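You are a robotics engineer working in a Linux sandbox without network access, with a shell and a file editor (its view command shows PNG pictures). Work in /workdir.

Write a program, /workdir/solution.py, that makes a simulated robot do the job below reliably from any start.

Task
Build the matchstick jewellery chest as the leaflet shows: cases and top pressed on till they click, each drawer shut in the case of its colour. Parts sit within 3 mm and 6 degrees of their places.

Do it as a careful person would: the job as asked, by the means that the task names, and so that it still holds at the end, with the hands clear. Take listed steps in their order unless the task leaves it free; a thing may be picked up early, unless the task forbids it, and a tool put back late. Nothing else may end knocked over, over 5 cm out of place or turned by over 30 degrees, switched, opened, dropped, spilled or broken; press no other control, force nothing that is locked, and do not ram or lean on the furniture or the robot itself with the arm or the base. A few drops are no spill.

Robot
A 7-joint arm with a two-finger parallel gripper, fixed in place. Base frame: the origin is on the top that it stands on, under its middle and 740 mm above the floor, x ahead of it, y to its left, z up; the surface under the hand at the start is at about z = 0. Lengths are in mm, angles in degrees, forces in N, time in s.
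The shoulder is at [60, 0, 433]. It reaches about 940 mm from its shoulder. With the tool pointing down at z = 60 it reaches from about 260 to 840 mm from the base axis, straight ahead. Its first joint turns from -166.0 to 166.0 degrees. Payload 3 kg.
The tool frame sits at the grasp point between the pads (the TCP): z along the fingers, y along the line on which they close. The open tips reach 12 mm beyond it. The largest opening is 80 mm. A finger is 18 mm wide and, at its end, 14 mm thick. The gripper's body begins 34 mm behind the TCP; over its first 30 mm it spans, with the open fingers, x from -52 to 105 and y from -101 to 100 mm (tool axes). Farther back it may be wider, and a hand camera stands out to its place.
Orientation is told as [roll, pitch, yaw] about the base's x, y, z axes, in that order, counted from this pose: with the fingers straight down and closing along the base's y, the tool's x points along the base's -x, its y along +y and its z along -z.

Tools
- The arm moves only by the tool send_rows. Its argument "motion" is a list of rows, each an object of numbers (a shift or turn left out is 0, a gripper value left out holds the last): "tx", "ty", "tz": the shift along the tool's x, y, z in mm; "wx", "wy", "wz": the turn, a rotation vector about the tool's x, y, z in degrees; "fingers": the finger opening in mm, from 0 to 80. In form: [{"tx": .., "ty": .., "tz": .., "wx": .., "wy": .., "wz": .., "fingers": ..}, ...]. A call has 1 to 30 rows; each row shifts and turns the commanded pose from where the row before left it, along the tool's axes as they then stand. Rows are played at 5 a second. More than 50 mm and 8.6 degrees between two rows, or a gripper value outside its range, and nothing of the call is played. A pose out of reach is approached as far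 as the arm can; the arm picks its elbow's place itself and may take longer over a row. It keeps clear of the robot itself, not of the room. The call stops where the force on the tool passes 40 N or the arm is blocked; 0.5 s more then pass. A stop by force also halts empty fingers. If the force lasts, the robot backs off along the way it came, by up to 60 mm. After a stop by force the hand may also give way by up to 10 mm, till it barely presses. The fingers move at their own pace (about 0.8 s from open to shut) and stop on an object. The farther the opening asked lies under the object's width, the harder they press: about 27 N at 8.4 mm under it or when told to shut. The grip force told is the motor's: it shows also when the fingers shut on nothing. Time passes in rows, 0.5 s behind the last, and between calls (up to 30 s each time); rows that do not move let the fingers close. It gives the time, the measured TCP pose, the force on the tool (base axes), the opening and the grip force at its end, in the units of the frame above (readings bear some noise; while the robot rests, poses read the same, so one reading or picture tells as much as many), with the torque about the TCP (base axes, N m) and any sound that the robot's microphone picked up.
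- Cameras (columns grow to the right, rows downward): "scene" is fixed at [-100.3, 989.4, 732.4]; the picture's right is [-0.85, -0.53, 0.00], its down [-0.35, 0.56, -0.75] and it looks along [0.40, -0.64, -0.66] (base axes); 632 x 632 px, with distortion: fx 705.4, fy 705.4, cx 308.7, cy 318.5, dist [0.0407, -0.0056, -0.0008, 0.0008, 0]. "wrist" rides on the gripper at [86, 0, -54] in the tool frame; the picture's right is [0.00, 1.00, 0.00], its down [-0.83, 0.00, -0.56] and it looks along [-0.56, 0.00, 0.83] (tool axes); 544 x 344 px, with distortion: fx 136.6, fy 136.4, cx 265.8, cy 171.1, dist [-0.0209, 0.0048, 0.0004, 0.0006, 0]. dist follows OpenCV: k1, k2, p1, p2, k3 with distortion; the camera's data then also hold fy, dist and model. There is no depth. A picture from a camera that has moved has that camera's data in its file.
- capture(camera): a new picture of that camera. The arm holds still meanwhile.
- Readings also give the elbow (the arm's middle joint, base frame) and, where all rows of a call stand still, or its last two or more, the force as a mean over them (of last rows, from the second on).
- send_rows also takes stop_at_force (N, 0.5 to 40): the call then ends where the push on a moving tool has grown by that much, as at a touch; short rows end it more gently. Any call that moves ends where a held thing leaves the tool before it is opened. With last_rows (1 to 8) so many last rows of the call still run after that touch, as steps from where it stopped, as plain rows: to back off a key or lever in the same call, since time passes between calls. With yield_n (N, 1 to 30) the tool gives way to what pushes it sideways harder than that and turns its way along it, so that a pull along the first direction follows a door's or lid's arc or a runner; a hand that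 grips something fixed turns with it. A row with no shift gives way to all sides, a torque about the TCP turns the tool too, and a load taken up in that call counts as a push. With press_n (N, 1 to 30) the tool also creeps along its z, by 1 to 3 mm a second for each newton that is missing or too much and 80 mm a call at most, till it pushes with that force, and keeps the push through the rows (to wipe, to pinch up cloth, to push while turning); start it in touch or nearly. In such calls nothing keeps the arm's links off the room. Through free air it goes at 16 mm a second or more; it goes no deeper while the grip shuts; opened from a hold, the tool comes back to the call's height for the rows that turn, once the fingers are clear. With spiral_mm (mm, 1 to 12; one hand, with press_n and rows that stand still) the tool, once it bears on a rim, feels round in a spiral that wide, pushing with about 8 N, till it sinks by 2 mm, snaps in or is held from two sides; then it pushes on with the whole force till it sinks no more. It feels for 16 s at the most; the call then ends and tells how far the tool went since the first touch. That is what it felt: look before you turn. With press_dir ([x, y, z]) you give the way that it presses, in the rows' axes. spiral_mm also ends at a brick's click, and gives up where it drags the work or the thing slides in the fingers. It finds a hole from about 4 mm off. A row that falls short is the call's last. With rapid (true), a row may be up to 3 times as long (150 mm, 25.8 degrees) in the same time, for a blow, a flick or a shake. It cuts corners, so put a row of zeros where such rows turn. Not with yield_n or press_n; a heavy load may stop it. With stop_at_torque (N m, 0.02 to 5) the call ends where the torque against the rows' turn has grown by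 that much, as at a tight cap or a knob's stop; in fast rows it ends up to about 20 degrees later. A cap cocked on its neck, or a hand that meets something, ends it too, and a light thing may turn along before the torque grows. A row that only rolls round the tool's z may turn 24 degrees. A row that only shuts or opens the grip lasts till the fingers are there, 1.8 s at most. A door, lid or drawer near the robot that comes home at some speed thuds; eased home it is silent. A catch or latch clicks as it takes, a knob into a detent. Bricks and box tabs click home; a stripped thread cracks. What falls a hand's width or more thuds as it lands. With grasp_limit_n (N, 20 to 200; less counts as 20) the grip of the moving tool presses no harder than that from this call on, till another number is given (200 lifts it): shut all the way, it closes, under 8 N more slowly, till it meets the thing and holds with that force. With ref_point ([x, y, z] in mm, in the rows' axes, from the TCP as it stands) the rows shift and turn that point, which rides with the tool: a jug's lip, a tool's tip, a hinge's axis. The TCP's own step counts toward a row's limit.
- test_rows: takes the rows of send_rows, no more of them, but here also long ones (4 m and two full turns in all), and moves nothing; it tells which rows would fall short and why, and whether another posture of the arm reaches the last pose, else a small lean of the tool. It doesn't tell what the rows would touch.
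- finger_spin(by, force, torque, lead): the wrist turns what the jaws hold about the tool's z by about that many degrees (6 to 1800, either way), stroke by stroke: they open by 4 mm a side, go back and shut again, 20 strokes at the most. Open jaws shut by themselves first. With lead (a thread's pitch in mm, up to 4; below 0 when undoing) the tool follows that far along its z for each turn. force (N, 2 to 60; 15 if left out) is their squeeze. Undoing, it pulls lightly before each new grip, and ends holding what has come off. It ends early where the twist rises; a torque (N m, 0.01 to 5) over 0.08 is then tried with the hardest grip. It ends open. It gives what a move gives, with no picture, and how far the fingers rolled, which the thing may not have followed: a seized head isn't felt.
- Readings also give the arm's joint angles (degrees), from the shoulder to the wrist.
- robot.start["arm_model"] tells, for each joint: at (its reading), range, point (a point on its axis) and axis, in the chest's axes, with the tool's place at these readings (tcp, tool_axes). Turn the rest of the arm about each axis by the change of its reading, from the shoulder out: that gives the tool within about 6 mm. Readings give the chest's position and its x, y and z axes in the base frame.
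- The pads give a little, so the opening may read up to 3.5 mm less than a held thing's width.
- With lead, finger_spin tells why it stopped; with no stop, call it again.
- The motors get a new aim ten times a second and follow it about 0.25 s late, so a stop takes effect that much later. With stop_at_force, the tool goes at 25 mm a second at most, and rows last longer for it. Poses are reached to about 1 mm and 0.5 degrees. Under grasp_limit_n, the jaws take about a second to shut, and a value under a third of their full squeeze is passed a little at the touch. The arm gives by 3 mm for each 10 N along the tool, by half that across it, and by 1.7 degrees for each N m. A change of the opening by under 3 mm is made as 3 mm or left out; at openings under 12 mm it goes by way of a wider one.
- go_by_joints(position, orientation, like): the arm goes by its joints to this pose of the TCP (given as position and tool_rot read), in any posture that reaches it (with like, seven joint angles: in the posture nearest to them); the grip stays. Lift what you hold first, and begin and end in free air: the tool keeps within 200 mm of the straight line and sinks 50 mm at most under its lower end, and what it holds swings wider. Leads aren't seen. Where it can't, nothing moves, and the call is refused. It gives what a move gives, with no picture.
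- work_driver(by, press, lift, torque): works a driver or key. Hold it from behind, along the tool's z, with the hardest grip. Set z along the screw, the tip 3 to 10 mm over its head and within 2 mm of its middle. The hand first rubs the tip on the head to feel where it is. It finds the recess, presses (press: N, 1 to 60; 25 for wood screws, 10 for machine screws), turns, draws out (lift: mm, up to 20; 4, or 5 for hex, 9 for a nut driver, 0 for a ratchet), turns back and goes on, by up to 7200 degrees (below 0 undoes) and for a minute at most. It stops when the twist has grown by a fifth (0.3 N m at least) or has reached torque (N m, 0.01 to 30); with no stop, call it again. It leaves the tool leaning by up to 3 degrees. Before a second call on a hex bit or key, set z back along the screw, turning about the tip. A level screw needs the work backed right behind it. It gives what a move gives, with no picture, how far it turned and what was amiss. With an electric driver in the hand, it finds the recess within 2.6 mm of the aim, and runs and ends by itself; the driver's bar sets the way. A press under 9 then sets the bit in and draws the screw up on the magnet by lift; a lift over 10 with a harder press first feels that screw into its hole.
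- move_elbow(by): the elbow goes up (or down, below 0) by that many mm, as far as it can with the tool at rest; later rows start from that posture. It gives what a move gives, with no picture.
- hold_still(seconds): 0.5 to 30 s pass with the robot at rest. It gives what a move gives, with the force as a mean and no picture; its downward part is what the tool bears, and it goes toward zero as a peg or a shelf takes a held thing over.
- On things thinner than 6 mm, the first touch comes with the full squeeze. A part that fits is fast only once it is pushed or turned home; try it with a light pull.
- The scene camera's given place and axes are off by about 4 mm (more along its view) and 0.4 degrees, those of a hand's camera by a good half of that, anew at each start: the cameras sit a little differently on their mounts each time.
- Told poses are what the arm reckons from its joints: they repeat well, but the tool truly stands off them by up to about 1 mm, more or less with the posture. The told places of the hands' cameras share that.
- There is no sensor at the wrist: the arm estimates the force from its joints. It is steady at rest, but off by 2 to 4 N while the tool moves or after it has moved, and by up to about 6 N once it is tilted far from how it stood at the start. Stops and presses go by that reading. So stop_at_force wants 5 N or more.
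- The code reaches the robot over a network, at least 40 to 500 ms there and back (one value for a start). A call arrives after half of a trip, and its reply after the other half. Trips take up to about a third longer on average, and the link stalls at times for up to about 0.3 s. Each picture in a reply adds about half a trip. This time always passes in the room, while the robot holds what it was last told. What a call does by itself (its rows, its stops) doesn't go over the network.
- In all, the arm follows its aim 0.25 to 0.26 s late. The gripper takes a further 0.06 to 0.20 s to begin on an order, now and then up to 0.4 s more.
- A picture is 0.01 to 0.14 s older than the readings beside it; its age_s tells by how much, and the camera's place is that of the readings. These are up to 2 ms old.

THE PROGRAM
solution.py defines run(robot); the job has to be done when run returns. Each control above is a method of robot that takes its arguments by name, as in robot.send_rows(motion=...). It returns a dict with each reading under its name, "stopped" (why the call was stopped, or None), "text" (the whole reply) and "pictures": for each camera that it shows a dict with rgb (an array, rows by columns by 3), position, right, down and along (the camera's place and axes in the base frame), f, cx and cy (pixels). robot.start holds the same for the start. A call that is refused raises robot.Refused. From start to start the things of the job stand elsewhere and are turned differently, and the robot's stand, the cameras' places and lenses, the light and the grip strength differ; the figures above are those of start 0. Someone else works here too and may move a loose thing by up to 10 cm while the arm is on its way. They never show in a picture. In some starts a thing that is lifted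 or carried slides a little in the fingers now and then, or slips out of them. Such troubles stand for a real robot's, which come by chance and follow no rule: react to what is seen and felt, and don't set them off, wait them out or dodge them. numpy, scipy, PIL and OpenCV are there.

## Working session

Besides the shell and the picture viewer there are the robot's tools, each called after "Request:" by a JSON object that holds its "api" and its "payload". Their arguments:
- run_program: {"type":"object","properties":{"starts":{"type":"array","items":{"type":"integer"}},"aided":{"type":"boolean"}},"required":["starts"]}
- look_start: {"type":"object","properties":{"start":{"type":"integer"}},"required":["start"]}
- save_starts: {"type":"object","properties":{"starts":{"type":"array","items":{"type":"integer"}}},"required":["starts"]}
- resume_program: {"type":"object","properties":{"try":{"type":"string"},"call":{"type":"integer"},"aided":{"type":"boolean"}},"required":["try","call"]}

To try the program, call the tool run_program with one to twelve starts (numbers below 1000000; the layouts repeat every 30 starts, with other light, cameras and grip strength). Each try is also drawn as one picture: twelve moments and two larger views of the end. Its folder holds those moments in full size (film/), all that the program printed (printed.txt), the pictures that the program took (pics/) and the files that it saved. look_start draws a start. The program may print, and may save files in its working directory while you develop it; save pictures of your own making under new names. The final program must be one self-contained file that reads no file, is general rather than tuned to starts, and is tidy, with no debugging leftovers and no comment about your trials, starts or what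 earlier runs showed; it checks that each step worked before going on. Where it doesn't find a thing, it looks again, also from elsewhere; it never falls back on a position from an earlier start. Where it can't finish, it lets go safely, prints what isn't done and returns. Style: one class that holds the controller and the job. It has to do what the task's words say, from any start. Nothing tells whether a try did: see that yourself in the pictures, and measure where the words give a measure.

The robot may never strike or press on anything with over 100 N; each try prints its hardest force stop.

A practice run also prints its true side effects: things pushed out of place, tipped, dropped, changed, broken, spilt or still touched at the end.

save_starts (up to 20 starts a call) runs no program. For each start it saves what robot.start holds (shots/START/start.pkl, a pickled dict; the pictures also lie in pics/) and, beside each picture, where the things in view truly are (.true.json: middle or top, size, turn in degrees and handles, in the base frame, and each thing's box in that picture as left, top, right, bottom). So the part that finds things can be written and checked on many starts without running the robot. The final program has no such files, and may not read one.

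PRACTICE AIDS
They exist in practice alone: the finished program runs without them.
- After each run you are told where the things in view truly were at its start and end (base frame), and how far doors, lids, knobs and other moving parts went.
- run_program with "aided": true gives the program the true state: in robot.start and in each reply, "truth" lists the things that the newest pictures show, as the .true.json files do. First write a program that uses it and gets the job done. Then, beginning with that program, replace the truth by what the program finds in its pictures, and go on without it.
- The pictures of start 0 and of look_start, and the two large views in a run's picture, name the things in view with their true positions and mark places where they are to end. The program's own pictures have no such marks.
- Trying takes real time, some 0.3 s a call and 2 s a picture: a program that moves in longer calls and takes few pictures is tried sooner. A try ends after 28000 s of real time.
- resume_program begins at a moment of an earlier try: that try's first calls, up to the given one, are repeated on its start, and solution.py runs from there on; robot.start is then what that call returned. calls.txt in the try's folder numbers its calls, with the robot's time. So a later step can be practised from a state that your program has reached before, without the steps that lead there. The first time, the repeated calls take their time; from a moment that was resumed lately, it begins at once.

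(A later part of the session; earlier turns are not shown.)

```bash
cd /workdir/dev/v2; sed -n 1,420p job.py
```

```text
HERE = np.eye(4)
BOARD = (-120, 180), (-340, 340)
BOARD_TOP = 27
LEAFLET = frame((209, 0, -BOARD_TOP), pitch=26)
SEATS = {'foot': frame()}
SEATS.update({c + ' case': frame((0, 0, 14.2 + 30 * k)) for k, c in enumerate(COLOURS)})
SEATS['top'] = frame((0, 0, 134.2))
SEATS.update({c + ' drawer': frame((-2.5, 0, 21.4 + 30 * k)) for k, c in enumerate(COLOURS)})
SEATS.update({'mirror': frame((19.3, 0, 141.8)), 'left cone': frame((-11.4, 27, 149)),
              'right cone': frame((-11.4, -27, 149))})
BOUNDS = {'foot': ((-45, 45), (-52, 52), (0, 18)), 'case': ((-29, 29), (-29, 29), (0, 34)),
          'top': ((-29, 29), (-42, 42), (0, 25)), 'drawer': ((-40, 26), (-23, 23), (0, 19)),
          'mirror': ((-3, 3), (-28, 28), (0, 66)), 'cone': ((-8.5, 8.5), (-8.5, 8.5), (0, 35))}
WIDTHS = {'case': (58, 58), 'top': (58, 84), 'drawer': (53, 46), 'mirror': (6, 56), 'cone': (17, 17)}
CLICKING = ('case', 'top')
DEPTHS = {'case': 4, 'top': 4, 'mirror': 7, 'cone': 10}
STAND_OFFS = {'case': 32, 'top': 28, 'mirror': 48, 'cone': 32}
SLOT_PLAY = 7
SAG = 12
ALOFT = 420
SECONDS_PER_PART = 1800
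ON_END = ((90, 0), (-90, 0), (0, 90), (0, -90))
STEADY_ENDS = {'case': ON_END, 'top': ON_END[2:], 'drawer': ON_END[1:], 'mirror': ON_END[:2], 'cone': ((104, 0),)}
TUMBLES = {'case': (*ON_END, (180, 0)), 'top': (*ON_END, (166, 0)), 'drawer': (*ON_END[1:], (180, 0)),
           'mirror': ON_END, 'cone': ((104, 0),)}
# For each kind: the best pitch of the tool, and the costs of its yaws and of the points that it may hold.
GRIPS = {'case': (0, {0: 0, 180: 1}, {(0, 0, 21): 0, (-10, 0, 21): 1, (10, 0, 21): 1, (0, 0, 29): 2}),
         'top': (0, {90: 0, -90: 0}, {(0, 0, 7): 0, (0, -14, 7): 1, (0, 14, 7): 1, (0, -28, 7): 2, (0, 28, 7): 2}),
         'drawer': (0, {0: 0, 180: 0}, {(-2, 0, 10): 0, (-13, 0, 10): 0.5, (9, 0, 10): 0.5, (19, 0, 10): 1.5}),
         'mirror': (15, {0: 0, 180: 2, 90: 5, -90: 5}, {(0, 0, 42): 0, (0, 0, 55): 1}),
         'cone': (40, {180: 0, 0: 0}, {(-1.5, 0, 6): 0})}
INTERIM_GRIPS = {'case': (0, {90: 3, -90: 3}, {(0, y, z): z / 20 for y in (-20, 20) for z in (15, 25)}),
                 'drawer': (0, {90: 3, -90: 3}, {(0, -17, 10): 0, (0, 17, 10): 0}),
                 'mirror': (90, {0: 0, 180: 0}, {(0, 0, 28): 1, (0, 0, 14): 2})}
# For each kind: the x of its front, the y of the rim, the z range of the opening, and the turn that looks alike.
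FRONTS = {'case': (-29, 26.5, (10, 25), 90), 'mirror': (-3, 25, (24, 49), 180)}
DRAWER_GRIP = tool((-25, 0, 16.5), 180, 60)
HAND = [box((-21, 21), (-101, 101), (-100, -34)), box((-54, -20), (-17, 17), (-84, -46)),
        box((-13.5, 13.5), (-22, 22), (-13, 13), frame((92, 0, -64.5), pitch=-34)),
        box((20, 95), (-12, 12), (-125, -72)), box((-50, 50), (-92, 50), (-160, -100)),
        box((-58, 58), (-58, 58), (-295, -150))]
# Cubes round the forearm: how far from the wrist they lie, and their half sizes.
FOREARM = {0: 68, 100: 55, 200: 55}
CAMERA = np.array([86, 0, -54])
CONE_WAIST = np.array([0, 0, 7.5])
OVER_BOARD = np.array([(u, v, 0) for u, v in ((130, -260), (-60, -230), (70, 0), (-40, 260), (120, 200), (-70, 0))])
ROUND_BOARD = np.array([(u, v, 0) for u, v in ((-210, 0), (-210, 220), (-210, -220), (30, 430), (30, -430))])


def kind(name):
    return name.split()[-1]


def corners(name, pose):
    return moved(pose, MODELS[name]['edges'][:, 0])


def resting(name, pitch=0, roll=0):
    """The part lying on level 0 with the given tilts, its middle over the origin."""
    pose = frame(pitch=pitch, roll=roll)
    return shifted(pose, -np.r_[moved(pose, MODELS[name]['middle'])[:2], corners(name, pose)[:, 2].min()])


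def rests(name):
    """The ways in which the part may lie, upright first."""
    return [resting(name, *tilts) for tilts in ((0, 0), *TUMBLES[kind(name)])]


def twins(name, pose, yaws=range(0, 360, 30)):
    return [pose @ frame(yaw=yaw) for yaw in yaws] if kind(name) == 'cone' else [pose]


def room_for(name, pose, boxes):
    return gaps(*box(*BOUNDS[kind(name)], pose), *map(np.array, zip(*boxes))).min()


def tilt(pose):
    return np.degrees(np.arccos(np.clip(pose[2, 2], -1, 1)))


def apart(a, b):
    return norm(a[:3, 3] - b[:3, 3]) + norm(turn_between(a, b))


def beside(pose, others):
    return any(norm((pose - other)[:3, 3]) < 45 for other in others)


def front_shade(view, name, pose):
    """How bright and brown a part's front is beside its rim: little at an opening or glass, 0.55 if it is not seen."""
    origin, (x, rim, (low, high), _) = view['place'][:3, 3], FRONTS[kind(name)]
    points = moved(pose, np.array(list(itertools.product([x], (-rim, rim, *range(-19, 20, 2)), np.linspace(low, high, 8)))))
    rays, distance, pixels = unit(points - origin), norm(points - origin, axis=1), project(view, points)
    hidden = cast(view['others'], origin, rays)[0] < distance
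    if ((rays @ pose[:3, 0] < distance / 620) | hidden | ~within(view, pixels)).any():
        return 0.55
    shades = np.maximum(colours_at(view, points) @ [(1, 0.3), (0, 0.3), (-1, 0.3)], 0) + 4
    deepest = shades[16:][np.argsort(distance[16:])[:60]]
    return np.clip(min(deepest.mean(0) / shades[:16].mean(0)), 0.2, 0.8)


def facing(views, name, pose):
    """A case or the mirror, turned if the pictures show that its front is on another side."""
    if kind(name) not in FRONTS:
        return pose
    turns = [pose @ frame(yaw=yaw) for yaw in range(0, 360, FRONTS[kind(name)][3])]
    return min(turns, key=lambda turn: sum(front_shade(view, name, turn) for view in views) + 0.12 * (turn is not turns[0]))


def spot_board(view, places, support, rough=None):
    """The board's pose, found by the foot in its cleats at one of the places, or None."""
    nest = MODELS['nest']
    seeds = spread_over(colourful(view, places, 15), [HERE], 15)
    nests = [search(view, nest, pose, pose, (4, 4, 0, 0, 0, 5), 7, 2)['pose'] for pose in hunt(view, nest, seeds, 5, 6)]
    poses = [pose @ frame(yaw=yaw) for pose in nests for yaw in (0, 90, 180, 270)]
    fits = [search(view, MODELS['bench'], pose, pose, (6, 6, 6, 0.5, 0.5, 2), 10, 2)
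            for pose in poses if rough is None or norm(turn_between(pose, rough)) < 20]
    poses = [fit['pose'] for fit in sorted(fits, key=score) if fit['support'] > support]
    return frame((*poses[-1][:2, 3], BOARD_TOP), heading(poses[-1])) if poses else None


def width(name, grip):
    """How wide the part is between the fingers."""
    return WIDTHS[kind(name)][np.abs(grip[:2, 1]).argmax()]


def span(name, grip):
    """The opening with which the fingers pass the part."""
    return width(name, grip) + 8 + 22 * abs(grip[2, 1])


def fingertips(pose, opening):
    """The height of the lowest point of the fingers."""
    return moved(pose, np.array(list(itertools.product((-9, 9), (-opening / 2 - 14, opening / 2 + 14), (12,)))))[:, 2].min()


class ChestBuilder:
    def __init__(self, robot):
        self.robot = robot
        self.random = np.random.default_rng(0)
        self.loose, self.lost = {}, {}
        self.built = ['foot']
        self.foot = self.board = self.holder = None
        self.held = self.in_hand = self.as_taken = self.taken_from = self.first_look = None
        self.clicked = self.holder_emptied = False
        self.failed_grips, self.unreached = [], []
        self.shoulder = np.add(robot.start['chest position'], robot.start['arm_model']['point'][1])
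        self.note(robot.start)
        self.aim, self.begun = self.pose, self.time
        self.mount = inv(self.pose) @ develop(robot.start['pictures']['wrist'])['place']

    # ---- the arm

    def note(self, reply):
        roll, pitch, yaw = reply['tool_rot']
        self.pose = tool(reply['position'], yaw, pitch, roll)
        self.force = np.array(reply['ft_force'])
        self.opening = reply['opening']
        self.joints = np.array(reply['joint angles'])
        self.time = reply['time_s']
        return reply

    def slipped(self):
        return self.held and self.opening < width(self.held, inv(self.in_hand)) - 4

    def play(self, rows, **options):
        for first in range(0, len(rows), 30):
            reply = self.note(self.robot.send_rows(motion=rows[first:first + 30], **options))
            self.clicked |= 'snap' in reply['text']
            cut_short = reply['stopped'] or 'out of reach' in reply['text']
            if cut_short:
                self.aim = self.pose
            if self.slipped():
                raise RuntimeError(f'the {self.held} slipped out of the fingers')
            if cut_short:
                raise RuntimeError('the arm was stopped on its way')
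        return reply

    def follow(self, legs, **options):
        """Moves through free air along legs of poses, the first of which is where the arm is aimed now."""
        rows = [row for poses in legs for row in rows_through(poses) + [{}]]
        self.aim = legs[-1][-1]
        reply = self.play(rows + [{}], **options)
        self.aim = blend(self.aim, self.pose, [0.3 if apart(self.aim, self.pose) < 3 else 1])[0]
        return reply

    def move(self, goal, step=15, **options):
        count = max(1, norm(goal[:3, 3] - self.aim[:3, 3]) / step, norm(turn_between(self.aim, goal)) / 8)
        return self.follow([blend(self.aim, goal, np.linspace(0, 1, int(np.ceil(count)) + 1))], **options)

    def settle(self, goal, within=0.45):
        for _ in range(3):
            self.move(goal, 6)
            if np.abs(goal - self.pose)[:3, 3].max() < within and norm(turn_between(self.pose, goal)) < 0.5:
                break

    def nudge(self, by):
        """Shifts the aim a little, also against something in the way."""
        start, self.aim = self.aim, shifted(self.aim, by)
        return self.play(rows_through([start, self.aim]))

    def fingers(self, opening):
        return self.play([{'fingers': float(opening)}])

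    def wrists(self, poses):
        axis = poses[:, :3, 2]
        flange = poses[:, :3, 3] - 207 * axis
        side = self.shoulder + (0, 0, 290) + (flange - self.shoulder) * (0.3, 0.3, 0) - flange
        return flange + 88 * unit(side - axis * (side * axis).sum(1, keepdims=True))

    def stretch(self, poses):
        return norm(self.wrists(poses) - self.shoulder, axis=1)

    def forearms(self, poses):
        """The forearm's bearing as a unit vector, and its angle from the plumb line in radians."""
        reach = self.wrists(poses) - self.shoulder
        length = norm(reach, axis=1)
        inner = np.arccos(np.minimum(1, (length ** 2 + 47600) / (786 * length)))
        return unit(reach[:, :2]), np.arccos(-reach[:, 2] / length) - inner

    def bend(self, poses):
        """How much more the tool points toward the base than the forearm does, and how far it points aside."""
        bearing, slope = self.forearms(poses)
        way = (poses[:, :2, 2] @ (1, 1j)) * np.conj(bearing @ (1, 1j))
        return np.degrees(slope - np.arcsin(way.real)) - 12, np.degrees(np.abs(np.arcsin(way.imag)))

    def postures(self, poses):
        """The joint angles with which the arm, moving them least, would pass through the poses."""
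        arm, passed = self.robot.start['arm_model'], [self.joints]
        for pose in poses:
            link, axes, points = frame(self.robot.start['chest position']), [], []
            for axis, point, angle in zip(np.array(arm['axis']), np.array(arm['point']), passed[-1] - arm['at']):
                turn = cv2.Rodrigues(np.radians(angle) * axis)[0]
                link[:3] = link[:3] @ np.r_[np.c_[turn, point - turn @ point], [(0, 0, 0, 1)]]
                axes.append(link[:3, :3] @ axis)
                points.append(moved(link, point))
            link[:3] = link[:3] @ np.r_[np.r_[arm['tool_axes'], [arm['tcp']]].T, [(0, 0, 0, 1)]]
            rates = np.c_[np.radians(np.cross(axes, link[:3, 3] - points)), axes].T
            wanted = np.r_[(pose - link)[:3, 3], link[:3, :3] @ turn_between(link, pose)]
            passed.append(passed[-1] + np.linalg.pinv(rates) @ wanted)
        return np.array(passed)

    def angles(self, pose):
        """Yaw, pitch and roll, and how far the yaw lies from the middle of the wrist's range."""
        turn = pose @ DOWN
        sines, cosines = (turn[1, 0], -turn[2, 0], turn[2, 1]), (turn[0, 0], norm(turn[2, 1:3]), turn[2, 2])
        yaw, pitch, roll = np.degrees(np.arctan2(sines, cosines))
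        x, y, _ = pose[:3, 3] - 207 * pose[:3, 2] - self.shoulder
        middle = np.degrees(np.arctan2(y, x)) + 45
        wound = (yaw - middle + 180) % 360 - 180
        return middle + wound, pitch, roll, abs(wound)

    # ---- keeping clear

    def places(self):
        return {**self.loose, **{name: self.foot @ SEATS[name] for name in self.built}}

    def boxes(self, skip=None):
        bounds = {**BOUNDS, 'top': (*BOUNDS['top'][:2], (0, 15))} if 'top' in self.built else BOUNDS
        return [box(*bounds[kind(name)], pose) for name, pose in self.places().items() if name != skip]

    def things(self, skip=None):
        """Boxes round the parts, the cleats, the leaflet and the mirror's holder."""
        fixed = [box((-57, 57), (-64, 64), (0, 10), self.board), box((0, 60), (-400, 400), (0, 320), self.board @ LEAFLET)]
        if self.holder is not None and (self.holder_emptied or skip != 'mirror'):
            fixed.append(box((-10, 10), (-34, 34), (0, 8.5), self.holder))
        return fixed + self.boxes(skip)

    def obstacles(self, skip=None):
        """Boxes round the board, the table, the robot's base and the things. A missing part may lie on the chest."""
        boxes = [box(*BOARD, (-60, 0), self.board), box((-2000, 2000), (-2000, 2000), (-90, -BOARD_TOP), self.board),
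                 box((-200, 152), (-133, 218), (0, 103))] + self.things(skip)
        if self.lost and skip is None and len(self.built) > 1:
            boxes.append(box((-30, 30), (-42, 42), (0, max(SEATS[name][2, 3] for name in self.built) + 66), self.foot))
        return boxes

    def clearance(self, poses, obstacles, opening, load=()):
        """For each pose and obstacle, the gap to forearm, hand and load, up to 20 mm."""
        solids = HAND + list(load)
        for side, (z, thick) in itertools.product((-1, 1), (((-4, 12), 15), ((-12, -4), 21), ((-34, -12), 27))):
            solids.append(box((-9, 9), (side * opening / 2, side * (opening / 2 + thick)), z))
        (bearing, slope), arm = self.forearms(poses), np.tile(np.eye(4), (len(poses), len(FOREARM), 1, 1))
        to_elbow = np.c_[-np.sin(slope)[:, None] * bearing, np.cos(slope)]
        arm[..., :3, 3] = self.wrists(poses)[:, None] + to_elbow[:, None] * np.c_[list(FOREARM)]
        mine = np.concatenate([poses[:, None] @ np.array([s[0] for s in solids]), arm], 1)
        halves = np.array([s[1] for s in solids] + [(half,) * 3 for half in FOREARM.values()])
        others, sizes = (np.array(column) for column in zip(*obstacles))
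        inside = np.einsum('psok,okl->psol', mine[:, :, None, :3, 3] - others[:, :3, 3], others[:, :3, :3])
        result = (np.abs(inside) - sizes).max(-1) - norm(halves, axis=1)[:, None]
        p, s, o = np.nonzero(result < 20)
        result[p, s, o] = gaps(mine[p, s], halves[s], others[o], sizes[o])
        return np.minimum(result.min(1), 20)

    def comfort(self, poses, opening, skip=None):
        """How well hand and arm fit at these poses: under 0 they do not, 1 is ample."""
        poses = np.array(poses)
        if any(apart(poses[-1], goal) < 25 for goal in self.unreached):
            return -1
        free, stretch = self.clearance(poses, self.obstacles(skip), opening).min(0), self.stretch(poses)
        (_, pitch, _, wound), (inward, aside) = self.angles(poses[0]), self.bend(poses)
        return min(1, free[:2].min() - 0.3, (free[2:].min() - 1.5) / 4, (stretch.min() - 230) / 50, (714 - stretch.max()) / 8,
                   (155 - wound + 0.7 * min(0, pitch)) / 10, (86 - abs(pitch)) / 4, (20 + inward + aside / 4).min() / 8)

    @staticmethod
    def poses_of(states):
        poses = np.tile(np.eye(4), (len(states), 1, 1))
        poses[:, :3, 3] = states[:, :3]
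        poses[:, :3, :3] = Rotation.from_euler('ZYX', states[:, 3:], degrees=True).as_matrix()
        return poses @ DOWN

    def sweep(self, a, b, step=25, turn=8):
        count = max(1, norm((b - a)[:3]) / step, np.abs(b - a)[3:].sum() / turn)
        return self.poses_of(np.linspace(a, b, int(np.ceil(count)) + 1))

    def plan(self, goal, room, sway, flare, bend):
        """A low, short way to goal as a list of states: x, y, z, yaw, pitch, roll."""
        ends = np.array([self.aim, goal])
        first, last = (np.r_[pose[:3, 3], self.angles(pose)[:3]] for pose in ends)
        obstacles = self.obstacles() + [box(*BOARD, (0, 55 if self.lost else 22), self.board)]
        load = [box(*BOUNDS[kind(self.held)], self.in_hand)] if self.held else []
        obstacles += [(shifted(pose, (0, 0, SAG)), halves) for pose, halves in self.things() if self.held]
        end_gaps = self.clearance(ends, obstacles, self.opening, load)
        end_stretch, end_bend = self.stretch(ends), self.bend(ends)[0]

        def free(poses):
            away, stretch = norm(poses[:, None, :3, 3] - ends[:, :3, 3], axis=2), self.stretch(poses)
            wanted = np.minimum(15, (end_gaps - 1.5 + flare * away[..., None]).min(1))
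            return ((stretch > np.minimum(room, (end_stretch - 15 + 0.1 * away).min(1))) & (stretch < 716)
                    & (self.bend(poses)[0] > np.minimum(bend, (end_bend - 4 + 0.15 * away).min(1)))
                    & (self.clearance(poses, obstacles, self.opening, load) > wanted).all(1))

        def passable(a, b):
            return free(self.sweep(a, b, 12, 5)).all()

        if passable(first, last):
            return [first, last]
        draw = self.random
        spread = moved(self.board, draw.uniform((-170, -340, 40), (180, 340, 330), (5000, 3)))
        turns = first[3:] + np.clip(draw.uniform(-0.2, 1.2, (5000, 1)), 0, 1) * (last - first)[3:]
        turns += draw.normal(0, (sway, sway / 2, 0), turns.shape)
        near = [end + draw.normal(0, reach, (150, 6)) * (1, 1, 1, sway / 60, sway / 120, 0)
                for end in (first, last) for reach in (15, 40)]
        states = np.concatenate([np.c_[spread, turns], *near])
        states = np.concatenate([[first, last], *(batch[free(self.poses_of(batch))] for batch in np.split(states, 8))])
        lengths, neighbours = cKDTree(states).query(states, min(24, len(states)))
        i, j = np.repeat(np.arange(len(states)), neighbours.shape[1]), neighbours.ravel()
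        u, v, z = moved(inv(self.board), states[:, :3]).T
        toll = 1 + bool(self.held) * (np.abs(z) / 100 + 2 * ((u < -90) | (u > 150) | (np.abs(v) > 310)))
        costs = 1 + lengths.ravel() * (toll[i] + toll[j])
        for _ in range(80):
            graph = csr_matrix((costs, (i, j)), (len(states), len(states)))
            previous = dijkstra(graph, directed=False, indices=1, return_predecessors=True)[1]
            if previous[0] < 0:
                return None
            way = [0]
            while way[-1] != 1:
                way.append(previous[way[-1]])
            blocked = [(a, b) for a, b in zip(way, way[1:]) if not passable(states[a], states[b])]
            for a, b in blocked:
                costs[(i == a) & (j == b) | (i == b) & (j == a)] = np.inf
            if not blocked:
                route = [0]
                while route[-1] != 1:
                    route.append(next(k for k in way[::-1] if passable(states[route[-1]], states[k])))
                return list(states[route])
        return None

    def routes(self, goal):
        """Ways to goal, each a list of legs. Those that end with the wrist nearly flipped come last."""
        awkward = []
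        for limits in ((290, 0, 0.3), (290, 15, 0.2), (290, 25, 0.1), (330, 30, 0.1), (270, 40, 0.05), (250, 50, 0)):
            for bend in (-90, 5):
                states = self.plan(goal, *limits, bend)
                if states is None:
                    break
                legs = list(zip(states, states[1:]))
                joints = self.postures(np.concatenate([self.sweep(*leg) for leg in legs]))[-1]
                if abs(joints[4]) - joints[5] < 75:
                    yield legs
                else:
                    awkward.append((abs(joints[4]) - joints[5], legs))
        yield from (legs for _, legs in sorted(awkward, key=lambda route: route[0]))

    def unwind(self):
        """If a joint is at its end, lifts the hand high and returns to the first posture. Tells whether it did."""
        start = self.robot.start
        if np.abs(self.joints[:, None] - start['arm_model']['range'])[:6].min() > 4:
            return False
        self.move(shifted(self.aim, (0, 0, max(0, ALOFT - self.aim[2, 3]))))
        self.note(self.robot.go_by_joints(position=[*start['position'][:2], ALOFT], orientation=start['tool_rot'],
                                          like=start['joint angles']))
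        self.aim = self.pose
        return True

    def travel(self, goal):
        """Goes to goal round everything that is known, and tells whether there was a way."""
        for legs in self.routes(goal):
            trial = [row for leg in legs for row in rows_through(self.sweep(*leg, 150, 30))]
            if 'fall short' not in self.robot.test_rows(motion=trial[:30])['text']:
                self.follow([self.sweep(*leg) for leg in legs])
                if abs(self.joints[2]) > 12:
                    self.note(self.robot.move_elbow(by=300))
                    self.aim = self.pose
                return True
            if self.unwind():
                return self.travel(goal)
        self.unreached.append(goal)
        return False

    # ---- seeing

    def picture(self):
        self.note(self.robot.hold_still(seconds=0.5))
        view = develop(self.robot.capture(camera='wrist')['pictures']['wrist'])
        return {**view, 'hand': self.pose, 'place': self.pose @ self.mount, 'fingers': (hand_shape(self.opening), self.pose)}

    def setting(self, view, *names):
        """The view, told of all known bodies but those named."""
        places = {**self.places(), 'cleats': self.board, 'holder': self.holder if self.holder_emptied else None}
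        if self.held:
```

```bash
cd /workdir/dev/v2; sed -n 420,800p job.py
```

```text
        if self.held:
            places[self.held] = view['hand'] @ self.in_hand
        others = [(MODELS[name], pose) for name, pose in places.items() if pose is not None and name not in names]
        others.append(view['fingers'])
        return among(view, others + [(MODELS['board'], self.board)] * ('board' not in names), others)

    def find_board(self):
        """Finds the board roughly, with the arm drawn back and aside where that is needed to see it."""
        places = np.mgrid[-900:900:10, -900:900:10, BOARD_TOP:BOARD_TOP + 1].reshape(3, -1).T
        bearing = np.degrees(np.arctan2(self.pose[1, 3], self.pose[0, 3]))
        for turn, camera in itertools.product((None, 0, -25, 25), ('scene', 'wrist')):
            if turn is not None:
                self.move(frame(yaw=bearing + turn) @ tool((400, 0, 420), 0, -20))
            view = among(develop(self.robot.capture(camera=camera)['pictures'][camera]), [])
            self.board = self.foot = spot_board(view, places[norm(places, axis=1) < 900], 0.45)
            if self.board is not None:
                return
        raise RuntimeError('the work board is not in sight')

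    def calibrate(self):
        """Finds the board exactly, and how the hand's camera sits on its mount."""
        views, found = [], False
        for yaw, pitch, x, z in ((0, 0, -20, 130), (-30, 25, 20, 90), (45, 0, 0, 85), (120, 0, 0, 85), (180, 45, 0, 85)):
            if self.travel(self.board @ tool((x, 0, z), yaw, pitch)):
                view = self.picture()
                views.append(among(view, [view['fingers']]))
                if not found:
                    near = moved(self.board, np.mgrid[-48:49:6, -48:49:6, 0:1].reshape(3, -1).T)
                    board = spot_board(views[-1], near, 0.35, self.board)
                    found = board is not None
                    self.board = self.foot = board if found else self.board
        fit = refine(views, MODELS['bench'], self.board, self.board, (4, 4, 0.7, 0, 0, 1), self.board, (8, 6, 4, 3, 2, 2),
                     mount=(2.5, 2.5, 2.5, 0.3, 0.3, 0.3))
        if len(views) < 3 or fit['support'] < 0.25:
            raise RuntimeError('the foot is not seen clearly')
        self.board = self.foot = fit['pose']
        self.mount = fit['mount'] @ self.mount
        return [{**view, 'place': view['hand'] @ self.mount} for view in views[::-1]]

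    def plain(self, view, name, pose):
        """Whether the picture would show the part well if it lay at pose."""
        origin, points = view['place'][:3, 3], corners(name, pose)
        distance = norm(points - origin, axis=1)
        unhidden = cast(view['others'], origin, unit(points - origin))[0] > distance - 8
        return (unhidden & within(view, project(view, points), 6) & (distance < 330)).mean() > 0.8

    def askew(self, name, pose):
        """Whether the part does not lie flat, or touches something on which it may be propped up."""
        flat = any(abs(tilt(pose) - tilt(rest)) < 1 for rest in rests(name))
        return not flat or room_for(name, pose, self.things(name)) < 3

    def model(self, name, pose):
        """How the part looks at pose: the mirror comes standing in a holder."""
        in_holder = self.holder is None or norm((pose - self.holder)[:3, 3]) < 8 and not self.holder_emptied
        return MODELS['stand' if name == 'mirror' and tilt(pose) < 10 and in_holder else name]

    def shows(self, view, name, pose):
        """Whether the part is to be seen at pose."""
        view = self.setting(view, name)
        return resemblance(overlapping(view) if self.askew(name, pose) else view, self.model(name, pose), pose[None])[0] > 0.49

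    def locate(self, views, name, pose):
        """Fits a resting part to the first picture, then to all that show it; gives a rating (0 for none) and the pose."""
        model, askew = self.model(name, pose), self.askew(name, pose)
        level = frame(moved(pose, model['middle']), heading(pose))
        spread = (3, 3, 3, 5, 5, 5) if askew else (3, 3, 0.3, 0, 0, 0 if kind(name) == 'cone' and tilt(pose) < 45 else 5)
        pose = search(views[0], model, pose, level, spread, 7, 4 if askew else 2)['pose']
        views = views[:1] + [view for view in views[1:] if self.plain(view, name, pose)]
        pose = facing(views, name, pose)
        fit = refine(views, model, pose, level, spread, pose, (4, 3, 2))
        views += [overlapping(view) for view in views if askew]
        looks = {other: np.mean([resemblance(view, self.model(other, pose), fit['pose'][None]) for view in views])
                 for other in (name, *self.lost) if kind(other) == kind(name)}
        return (looks[name] + fit['support'] - 0.07 * askew) * (looks[name] >= max(looks.values())), fit['pose']

    def places_in(self, view, off_board):
        """A grid of places on the board, and on the table round it, that the picture shows from above."""
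        grid = np.mgrid[-330:180:6, -540:540:6, 0:1].reshape(3, -1).T
        on_board = (np.abs(grid - (30, 0, 0)) < (150, 340, 1)).all(1)
        grid[~on_board, 2] = -BOARD_TOP
        places = moved(self.board, grid[on_board | off_board])
        return places[norm(places[:, :2] - view['place'][:2, 3], axis=1) < 1.2 * (view['place'][2, 3] - BOARD_TOP)]

    def lying(self, view, name, tumbled):
        """Poses in which the part seems to lie flat."""
        places, seeds = self.places_in(view, tumbled), []
        for rest in rests(name)[:None if tumbled else 1]:
            rise = moved(rest, MODELS[name]['middle'])
            seeds.append(spread_over(colourful(view, places + rise, 7) - rise, [rest], 15))
        return hunt(view, MODELS[name], np.concatenate(seeds), 3, 4)

    def perched(self, view, name):
        """Poses in which the part seems to lie on other things or against them."""
        model, places, draw = MODELS[name], self.places_in(view, True), self.random
        places = np.r_[colourful(view, places + (0, 0, 15), 15), places[norm((places - self.foot[:3, 3])[:, :2], axis=1) < 75]]
        if not len(places):
            return []
        seeds = spread_over(np.zeros((1, 3)), [resting(name), *rests(name)], 5)
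        seeds = seeds[draw.integers(len(seeds), size=150000)]
        sways = Rotation.from_rotvec(draw.normal(0, 18, (len(seeds), 3)), degrees=True)
        seeds[:, :3, :3] = sways.as_matrix() @ seeds[:, :3, :3]
        seeds[:, :3, 3] = draw.choice(places, len(seeds)) - seeds[:, :3, :3] @ model['middle']
        drop = dropper([body for body in view['others'] if body is not view['fingers']], model, view['place'][:3, 3])
        return [pose for pose in hunt(overlapping(view), model, drop(seeds), 3, 12, 6, drop) if self.askew(name, pose)]

    def candidates(self, view, name, tumbled):
        poses = self.lying(view, name, tumbled) + (self.perched(view, name) if tumbled else [])
        if kind(name) == 'case':
            poses = [min((pose @ frame(yaw=yaw) for yaw in (0, 90, 180, 270)[:4 if tilt(pose) < 45 else 1]),
                         key=lambda pose: norm(turn_between(pose, self.lost[name]))) for pose in poses]
        if kind(name) in ('mirror', 'top'):
            poses += [pose @ frame(yaw=180) for pose in poses if tilt(pose) < 45]
        return [pose for k, pose in enumerate(poses) if all(apart(pose, other) > 8 for other in poses[:k])]

    def finds(self, views, names, tumbled, firsts=1):
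        """Where the first pictures seem to show missing parts, as (rating, pose, name), the best borne out by all first."""
        known, finds = [self.setting(view) for view in views if names], []
        for k, name in itertools.product(range(len(known[:firsts])), names):
            for pose in self.candidates(known[k], name, tumbled):
                if all(apart(pose, other) > 5 for _, other, named in finds if named == name):
                    finds.append((*self.locate(known[k:] + known[:k], name, pose), name))
        finds = [(rating, pose, name) for rating, pose, name in finds if room_for(name, pose, self.obstacles(name)) > -9
                 and moved(inv(self.board) @ pose, MODELS[name]['middle'])[0] < BOARD[0][1] + 10]
        return sorted(finds, key=lambda find: -find[0])

    def found(self, name, pose):
        del self.lost[name]
        self.loose[name] = pose
        if name == 'mirror' and self.holder is None:
            self.holder = pose

    def find(self, views, names, least=0.95):
        """Looks in the first picture for missing parts that stand upright on the board."""
        for rating, pose, name in self.finds(views, [name for name in names if name in self.lost], False):
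            if (rating > least and name in self.lost and room_for(name, pose, self.boxes()) > -5
                    and self.shows(views[0], name, pose)):
                self.found(name, pose)

    def survey(self, view, skip=None):
        """Checks that the loose parts which the picture shows still lie where they did."""
        for name, pose in list(self.loose.items()):
            if name != skip and self.plain(self.setting(view, name), name, pose) and not self.shows(view, name, pose):
                self.lost[name] = self.loose.pop(name)

    def look_down_on(self, spot, heights=(190, 250, 330), aside=(0, 0)):
        """A list with a picture of the spot from over it or from aside, empty if the arm does not get there."""
        poses = [tool((0, 0, 0), heading(self.board) + yaw, pitch) for yaw in (0, 180, 90, -90) for pitch in (14, 0)]
        poses.sort(key=lambda pose: abs(self.angles(shifted(pose, spot))[0] - self.angles(self.pose)[0]))
        for height, pose in itertools.product(heights, poses):
            pose = shifted(pose, np.r_[spot[:2] + aside, BOARD_TOP + height] - pose[:3, :3] @ CAMERA)
            _, down, along = moved(inv(pose @ self.mount), spot)
            if -0.85 < down / along < 0.2 and self.comfort([pose], self.opening + 25) > 0.9 and self.travel(pose):
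                view = self.picture()
                self.survey(view)
                return [view]
        return []

    def look_round(self, name, pose):
        """Pictures of a part from its four sides, taken as they are asked for."""
        middle, level = moved(pose, MODELS[name]['middle']), frame(yaw=heading(pose))
        heights = np.add((130, 170, 230, 310), max(20, middle[2] - BOARD_TOP))
        for way in ((1, 0), (0, 1), (-1, 0), (0, -1)):
            yield from self.look_down_on(middle, heights, 110 * level[:2, :2] @ way)

    def seen_twice(self, views, name, pose):
        return sum(self.plain(self.setting(view), name, pose) for view in views) > 1

    def examine(self, name, hint, overhead):
        """Looks at a likely find from all sides. Keeps the missing parts that are surely there, and gives the other finds."""
        views = list(self.look_round(name, hint))
        if not self.seen_twice(views, name, hint):
            views += overhead
        while True:
            finds = [(rating - 0.3 * (not self.seen_twice(views, name, pose)), pose, name)
                     for rating, pose, name in self.finds(views, self.lost, True, 4)]
            rating, pose, name = max(finds, key=lambda find: find[0], default=(0, hint, name))
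            if rating < 1.1 or not beside(pose, [hint]):
                return finds
            self.found(name, pose)

    def track_down(self, name):
        """Looks for a part that fell or was moved, and for all others that are missing, as they may be in the way."""
        last, examined, doubtful = self.lost[name][:3, 3], [], []
        spots = [last, *moved(self.board, np.r_[OVER_BOARD, ROUND_BOARD])]
        for spot in sorted(spots, key=lambda spot: norm((spot - last)[:2])):
            if self.time > self.begun + SECONDS_PER_PART:
                raise TimeoutError(f'the search for the {name} takes too long')
            overhead = self.look_down_on(spot)
            hints = self.finds(overhead, self.lost, True)
            while hints := [(rating, pose, which) for rating, pose, which in hints
                            if rating > 0.75 + 0.025 * len(examined) and which in self.lost and not beside(pose, examined)]:
                examined.append(hints[0][1])
                finds = self.examine(hints[0][2], hints[0][1], overhead)
                doubtful += [(rating - 0.15 * beside(pose, self.failed_grips), pose) for rating, pose, which in finds
                             if rating > 0.88 and which == name and beside(pose, examined[-1:])]
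                hints = finds + hints
            if not self.lost:
                return
        if name in self.lost and doubtful:
            self.found(name, max(doubtful, key=lambda find: find[0])[1])
        if name in self.lost:
            raise RuntimeError(f'the {name} is not in sight')

    def take_stock(self, views):
        """Finds all parts on the board, the mirror and the cones last as bits of the others may look like them."""
        for v in (-220, 220):
            views = self.look_down_on(moved(self.board, np.array([30, v, 0]))) + views
        parts = list(SEATS)
        for names in (parts[1:-3], parts[-3:-2], parts[-2:]):
            for least, first in itertools.product((1.15, 0.95), range(len(views))):
                self.find(views[first:] + views[:first], names, least)
            for spot in moved(self.board, OVER_BOARD):
                if self.lost.keys() & names:
                    views = self.look_down_on(spot) + views
                    self.find(views, names)

    def looks_as_taken(self, view):
        """Whether the held part shows the same pattern at the same pixels as when it was taken."""
        if self.first_look is None:
            return False
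        face = matt_face(self.first_look, MODELS[self.held], self.first_look['hand'] @ self.as_taken)
        return pattern(view, face) @ pattern(self.first_look, face) > 0.33

    def has_slid(self):
        return apart(self.in_hand, self.as_taken) > 2.5

    def see_held(self, view):
        """Finds how the held part sits in the fingers, and tells whether it has neither sunk nor swung."""
        view, model = self.setting(view, self.held), MODELS[self.held]
        about, pose = frame(self.pose[:3, 3], heading(self.pose)), self.pose @ self.in_hand
        askew = np.degrees(np.arccos(min(1, np.abs(self.in_hand[1, :3]).max())))

        def fitted(start, ahead, down, swing, reach, tries):
            spread = (ahead, 0.3 + askew / 10, down, 0.2 + askew / 3, swing, 0.3)
            fit = search(view, model, start, about, spread, reach, tries)
            return {**fit, 'score': fit['score'] * resemblance(view, model, fit['pose'][None])[0]}

        def slid():
            small = kind(self.held) == 'cone'
            lowest = 1 if small else corners(self.held, pose)[:, 2].max() - fingertips(self.pose, 0)
            starts = [shifted(pose, (0, 0, -drop)) for drop in np.arange(0, max(1, lowest), 10)]
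            sunk = max((fitted(start, 0.6, 5, 0.7, 14, 5) for start in starts), key=score)
            starts = [sunk['pose'], *starts[:1 if sunk['support'] > 0.45 else None]]
            swung = max((fitted(start, 3, 6, 8, 20, 6) for start in starts), key=score)
            if apart(swung['pose'], steady['pose']) > 3:
                swung = max(swung, fitted(swung['pose'], 3, 4, 6, 12, 6), key=score)
            for fit, doubt in ((sunk, 1.12 if 3 < (pose - sunk['pose'])[2, 3] < 12 else 1.25), (swung, 1.38)):
                risen = moved(fit['pose'] - pose, model['middle'])[2] > 0.5
                if fit['support'] > steady['support'] - 0.03 and not (small and (risen or fit['support'] < 0.5)):
                    yield {**fit, 'score': min(fit['score'] / (doubt * (1.5 if risen else 1)), fit['score'] - 0.5)}

        steady = fitted(pose, 0.6, 0.3, 0.4, 5, 2)
        as_taken = fitted(self.pose @ self.as_taken, 0.6, 0.3, 0.4, 5, 2) if self.has_slid() else steady
        best = as_taken if self.looks_as_taken(view) else max(steady, as_taken, *slid(), key=score)
        self.in_hand = inv(self.pose) @ best['pose']
        return apart(best['pose'], pose) < 2.5

    def see_chest(self, view):
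        """Finds the chest in its cleats, and gives its pose, which is not kept if it leans."""
        names = [name for name in self.built if kind(name) in ('foot', 'case', 'top')]
        view, model = self.setting(view, *names), joined(*((MODELS[name], SEATS[name]) for name in names))
        level = frame((*self.foot[:2, 3], self.board[2, 3]), heading(self.foot))
        upright = search(view, model, level, level, (1, 1, 0.4, 0.08, 0.08, 1), 6, 2)
        leaning = search(view, model, level, level, (2, 2, 2, 2, 3, 2), 14, 3)
        if leaning['score'] > 1.15 * upright['score'] + 2 and leaning['support'] > max(0.35, upright['support']):
            return leaning['pose']
        if upright['support'] > 0.22:
            self.foot = upright['pose']
        return self.foot

    def see_both(self):
        """Looks at the held part and the chest; tells whether the one sits as it did and the other stands upright."""
        view = self.picture()
        steady = self.see_held(view)
        return tilt(self.see_chest(view)) < 1 and steady

    def see_placed(self, name, view):
        """Where a part that was put on the chest lies, counted from its seat, or None if it is not seen there."""
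        seat = self.see_chest(view) @ SEATS[name]
        view, model = self.setting(view, name), MODELS[name]
        if kind(name) == 'drawer':
            model = shape(model['solids'][-1])
            knob = max((seat @ frame((x, 0, 0)) for x in range(-30, 2)), key=lambda pose: vividness(view, model, pose))
            fit = refine([view], model, knob, seat, (1.5, 0.5, 0.3, 0, 0, 0), knob)
        else:
            fit = search(view, model, seat, seat, (1.5, 1.5, 1, 0, 0, 0) if kind(name) == 'cone' else (1, 1, 2, 1, 1, 1), 12, 4)
        if fit['support'] < 0.15 or resemblance(view, model, fit['pose'][None])[0] < 0.3:
            return None
        return inv(seat) @ fit['pose']

    def see_lean(self, view):
        """The mirror's pose if a picture from above shows that it leans in its slot, else None."""
        seat = self.see_chest(view) @ SEATS['mirror']
        view, spread = self.setting(view, 'mirror'), (0.7, 0.7, 0.5, 0.5, 1, 0.5)
        poses = [seat @ frame(pitch=lean) for lean in (0, -SLOT_PLAY, SLOT_PLAY)]
        upright, *leaning = (search(view, MODELS['mirror'], pose, pose, spread, 5, 2) for pose in poses)
        fit = max(leaning, key=score)
        return fit['pose'] if fit['score'] > 1.3 * upright['score'] + 1 and fit['support'] > upright['support'] else None

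    # ---- taking and putting down

    def hover(self, name, pose, grasp):
        """The pose just over the part from which the fingers slide down along its sides to grasp."""
        grip = inv(pose) @ grasp
        side = pose[:3, np.abs(grip[:2, 1]).argmax()]
        up = (0, 0, 1) - side * side[2]
        return shifted(grasp, up / up[2] * (corners(name, pose)[:, 2].max() + 9 - fingertips(grasp, span(name, grip))))

    def fits_at(self, name, pose, grip):
        grasp = pose @ grip
        if grasp[2, 2] > -0.2 or abs(grasp[2, 1]) > 0.75:
            return -1
        return self.comfort(blend(grasp, self.hover(name, pose, grasp), (0, 0.33, 0.67, 1)), span(name, grip), name)

    def fits_seat(self, name, grip):
        seat = self.foot @ SEATS[name]
        if kind(name) == 'drawer':
            return self.comfort([seat @ frame((x, 0, 0)) @ grip for x in (-24, -50, -75)], span(name, grip), name)
        if kind(name) in CLICKING and grip[2, 2] > -0.74:
            return -1
        return self.comfort([shifted(seat @ grip, (0, 0, z)) for z in (0, 25)], span(name, grip), name)

    def grips(self, name, pose, table=GRIPS):
        """Ways to hold the part where it lies, as (cost, pose, grip), with the grip in the part's frame."""
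        ideal, yaws, anchors = table.get(kind(name), (0, {}, {}))
        level = corners(name, pose)[:, 2].min() + (3 if tilt(pose) < 45 else 1.5)
        leans = (0, 7, -7, 13, -13) if kind(name) == 'case' and table is GRIPS else (0,)
        for twin, yaw, anchor, pitch, lean in itertools.product(twins(name, pose), yaws, anchors, range(-180, 180, 10), leans):
            grip = tool(anchor, yaw, ideal + pitch, lean)
            if (twin @ grip)[2, 2] > -0.3 or abs((twin @ grip)[2, 1]) > 0.7:
                continue
            for _ in range(2):
                grip[2, 3] += max(0, 3 - fingertips(grip, span(name, grip))) * (grip[2, 2] < 0.1)
                grip[:3, 3] += max(0, level - fingertips(twin @ grip, span(name, grip))) * twin[2, :3]
            if kind(name) != 'cone' or moved(inv(grip), CONE_WAIST)[2] < 12:
                yield abs(pitch) / 25 + yaws[yaw] + anchors[anchor] + abs(lean) / 3, twin, grip

    def choose_grip(self, name, options, usable):
        """The best of the ways to take a loose part, among those with a grip that usable rates above 0."""
        best, least = None, np.inf
        for cost, pose, grip in sorted(options, key=lambda option: option[0]):
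            if cost >= least:
                break
            cost += (0, 3, np.inf)[min(2, sum(apart(pose @ grip, failed) < 15 for failed in self.failed_grips))]
            cost += abs(self.angles(pose @ grip)[3]) / 400 + max(0, 8 - self.bend((pose @ grip)[None])[0][0]) / 12
            comfort = self.fits_at(name, pose, grip) if cost < least else 0
            comfort = min(comfort, usable(grip)) if comfort > 0 else 0
            if comfort > 0 and cost + 3 * (1 - comfort) < least:
                best, least = (pose, grip), cost + 3 * (1 - comfort)
        return best

    def final_grip(self, name, pose):
        """A way to take the part with which it can go straight to its seat."""
        options = [(0, pose, DRAWER_GRIP)] * int(tilt(pose) < 10) if kind(name) == 'drawer' else self.grips(name, pose)
        return self.choose_grip(name, options, lambda grip: self.fits_seat(name, grip))

    def interim_grip(self, name):
        """A way to take the part with which it can be put down elsewhere, upright if that can be."""
        options = [option for table in (GRIPS, INTERIM_GRIPS) for option in self.grips(name, self.loose[name], table)]
        for places in self.free_places(name):
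            choice = self.choose_grip(name, options,
                                      lambda grip: any(self.fits_at(name, place, grip) > 0.7 for place in places))
            if choice:
                return choice
        return None

    def take(self, name, expected, grip, just_seen):
        """Takes the part with this grip. Gives False if a closer look or the fingers show that it lies otherwise."""
        self.loose[name] = expected
        if not self.travel(self.hover(name, expected, expected @ grip)):
            return False
        self.fingers(span(name, grip))
        view = self.picture()
        pose = self.locate([self.setting(view, name)], name, expected)[1]
        if self.shows(view, name, pose):
            self.loose[name] = pose
        elif not just_seen:
            self.lost[name] = self.loose.pop(name)
        self.survey(view, name)
        self.find([view], self.lost)
        pose = self.loose.get(name)
```

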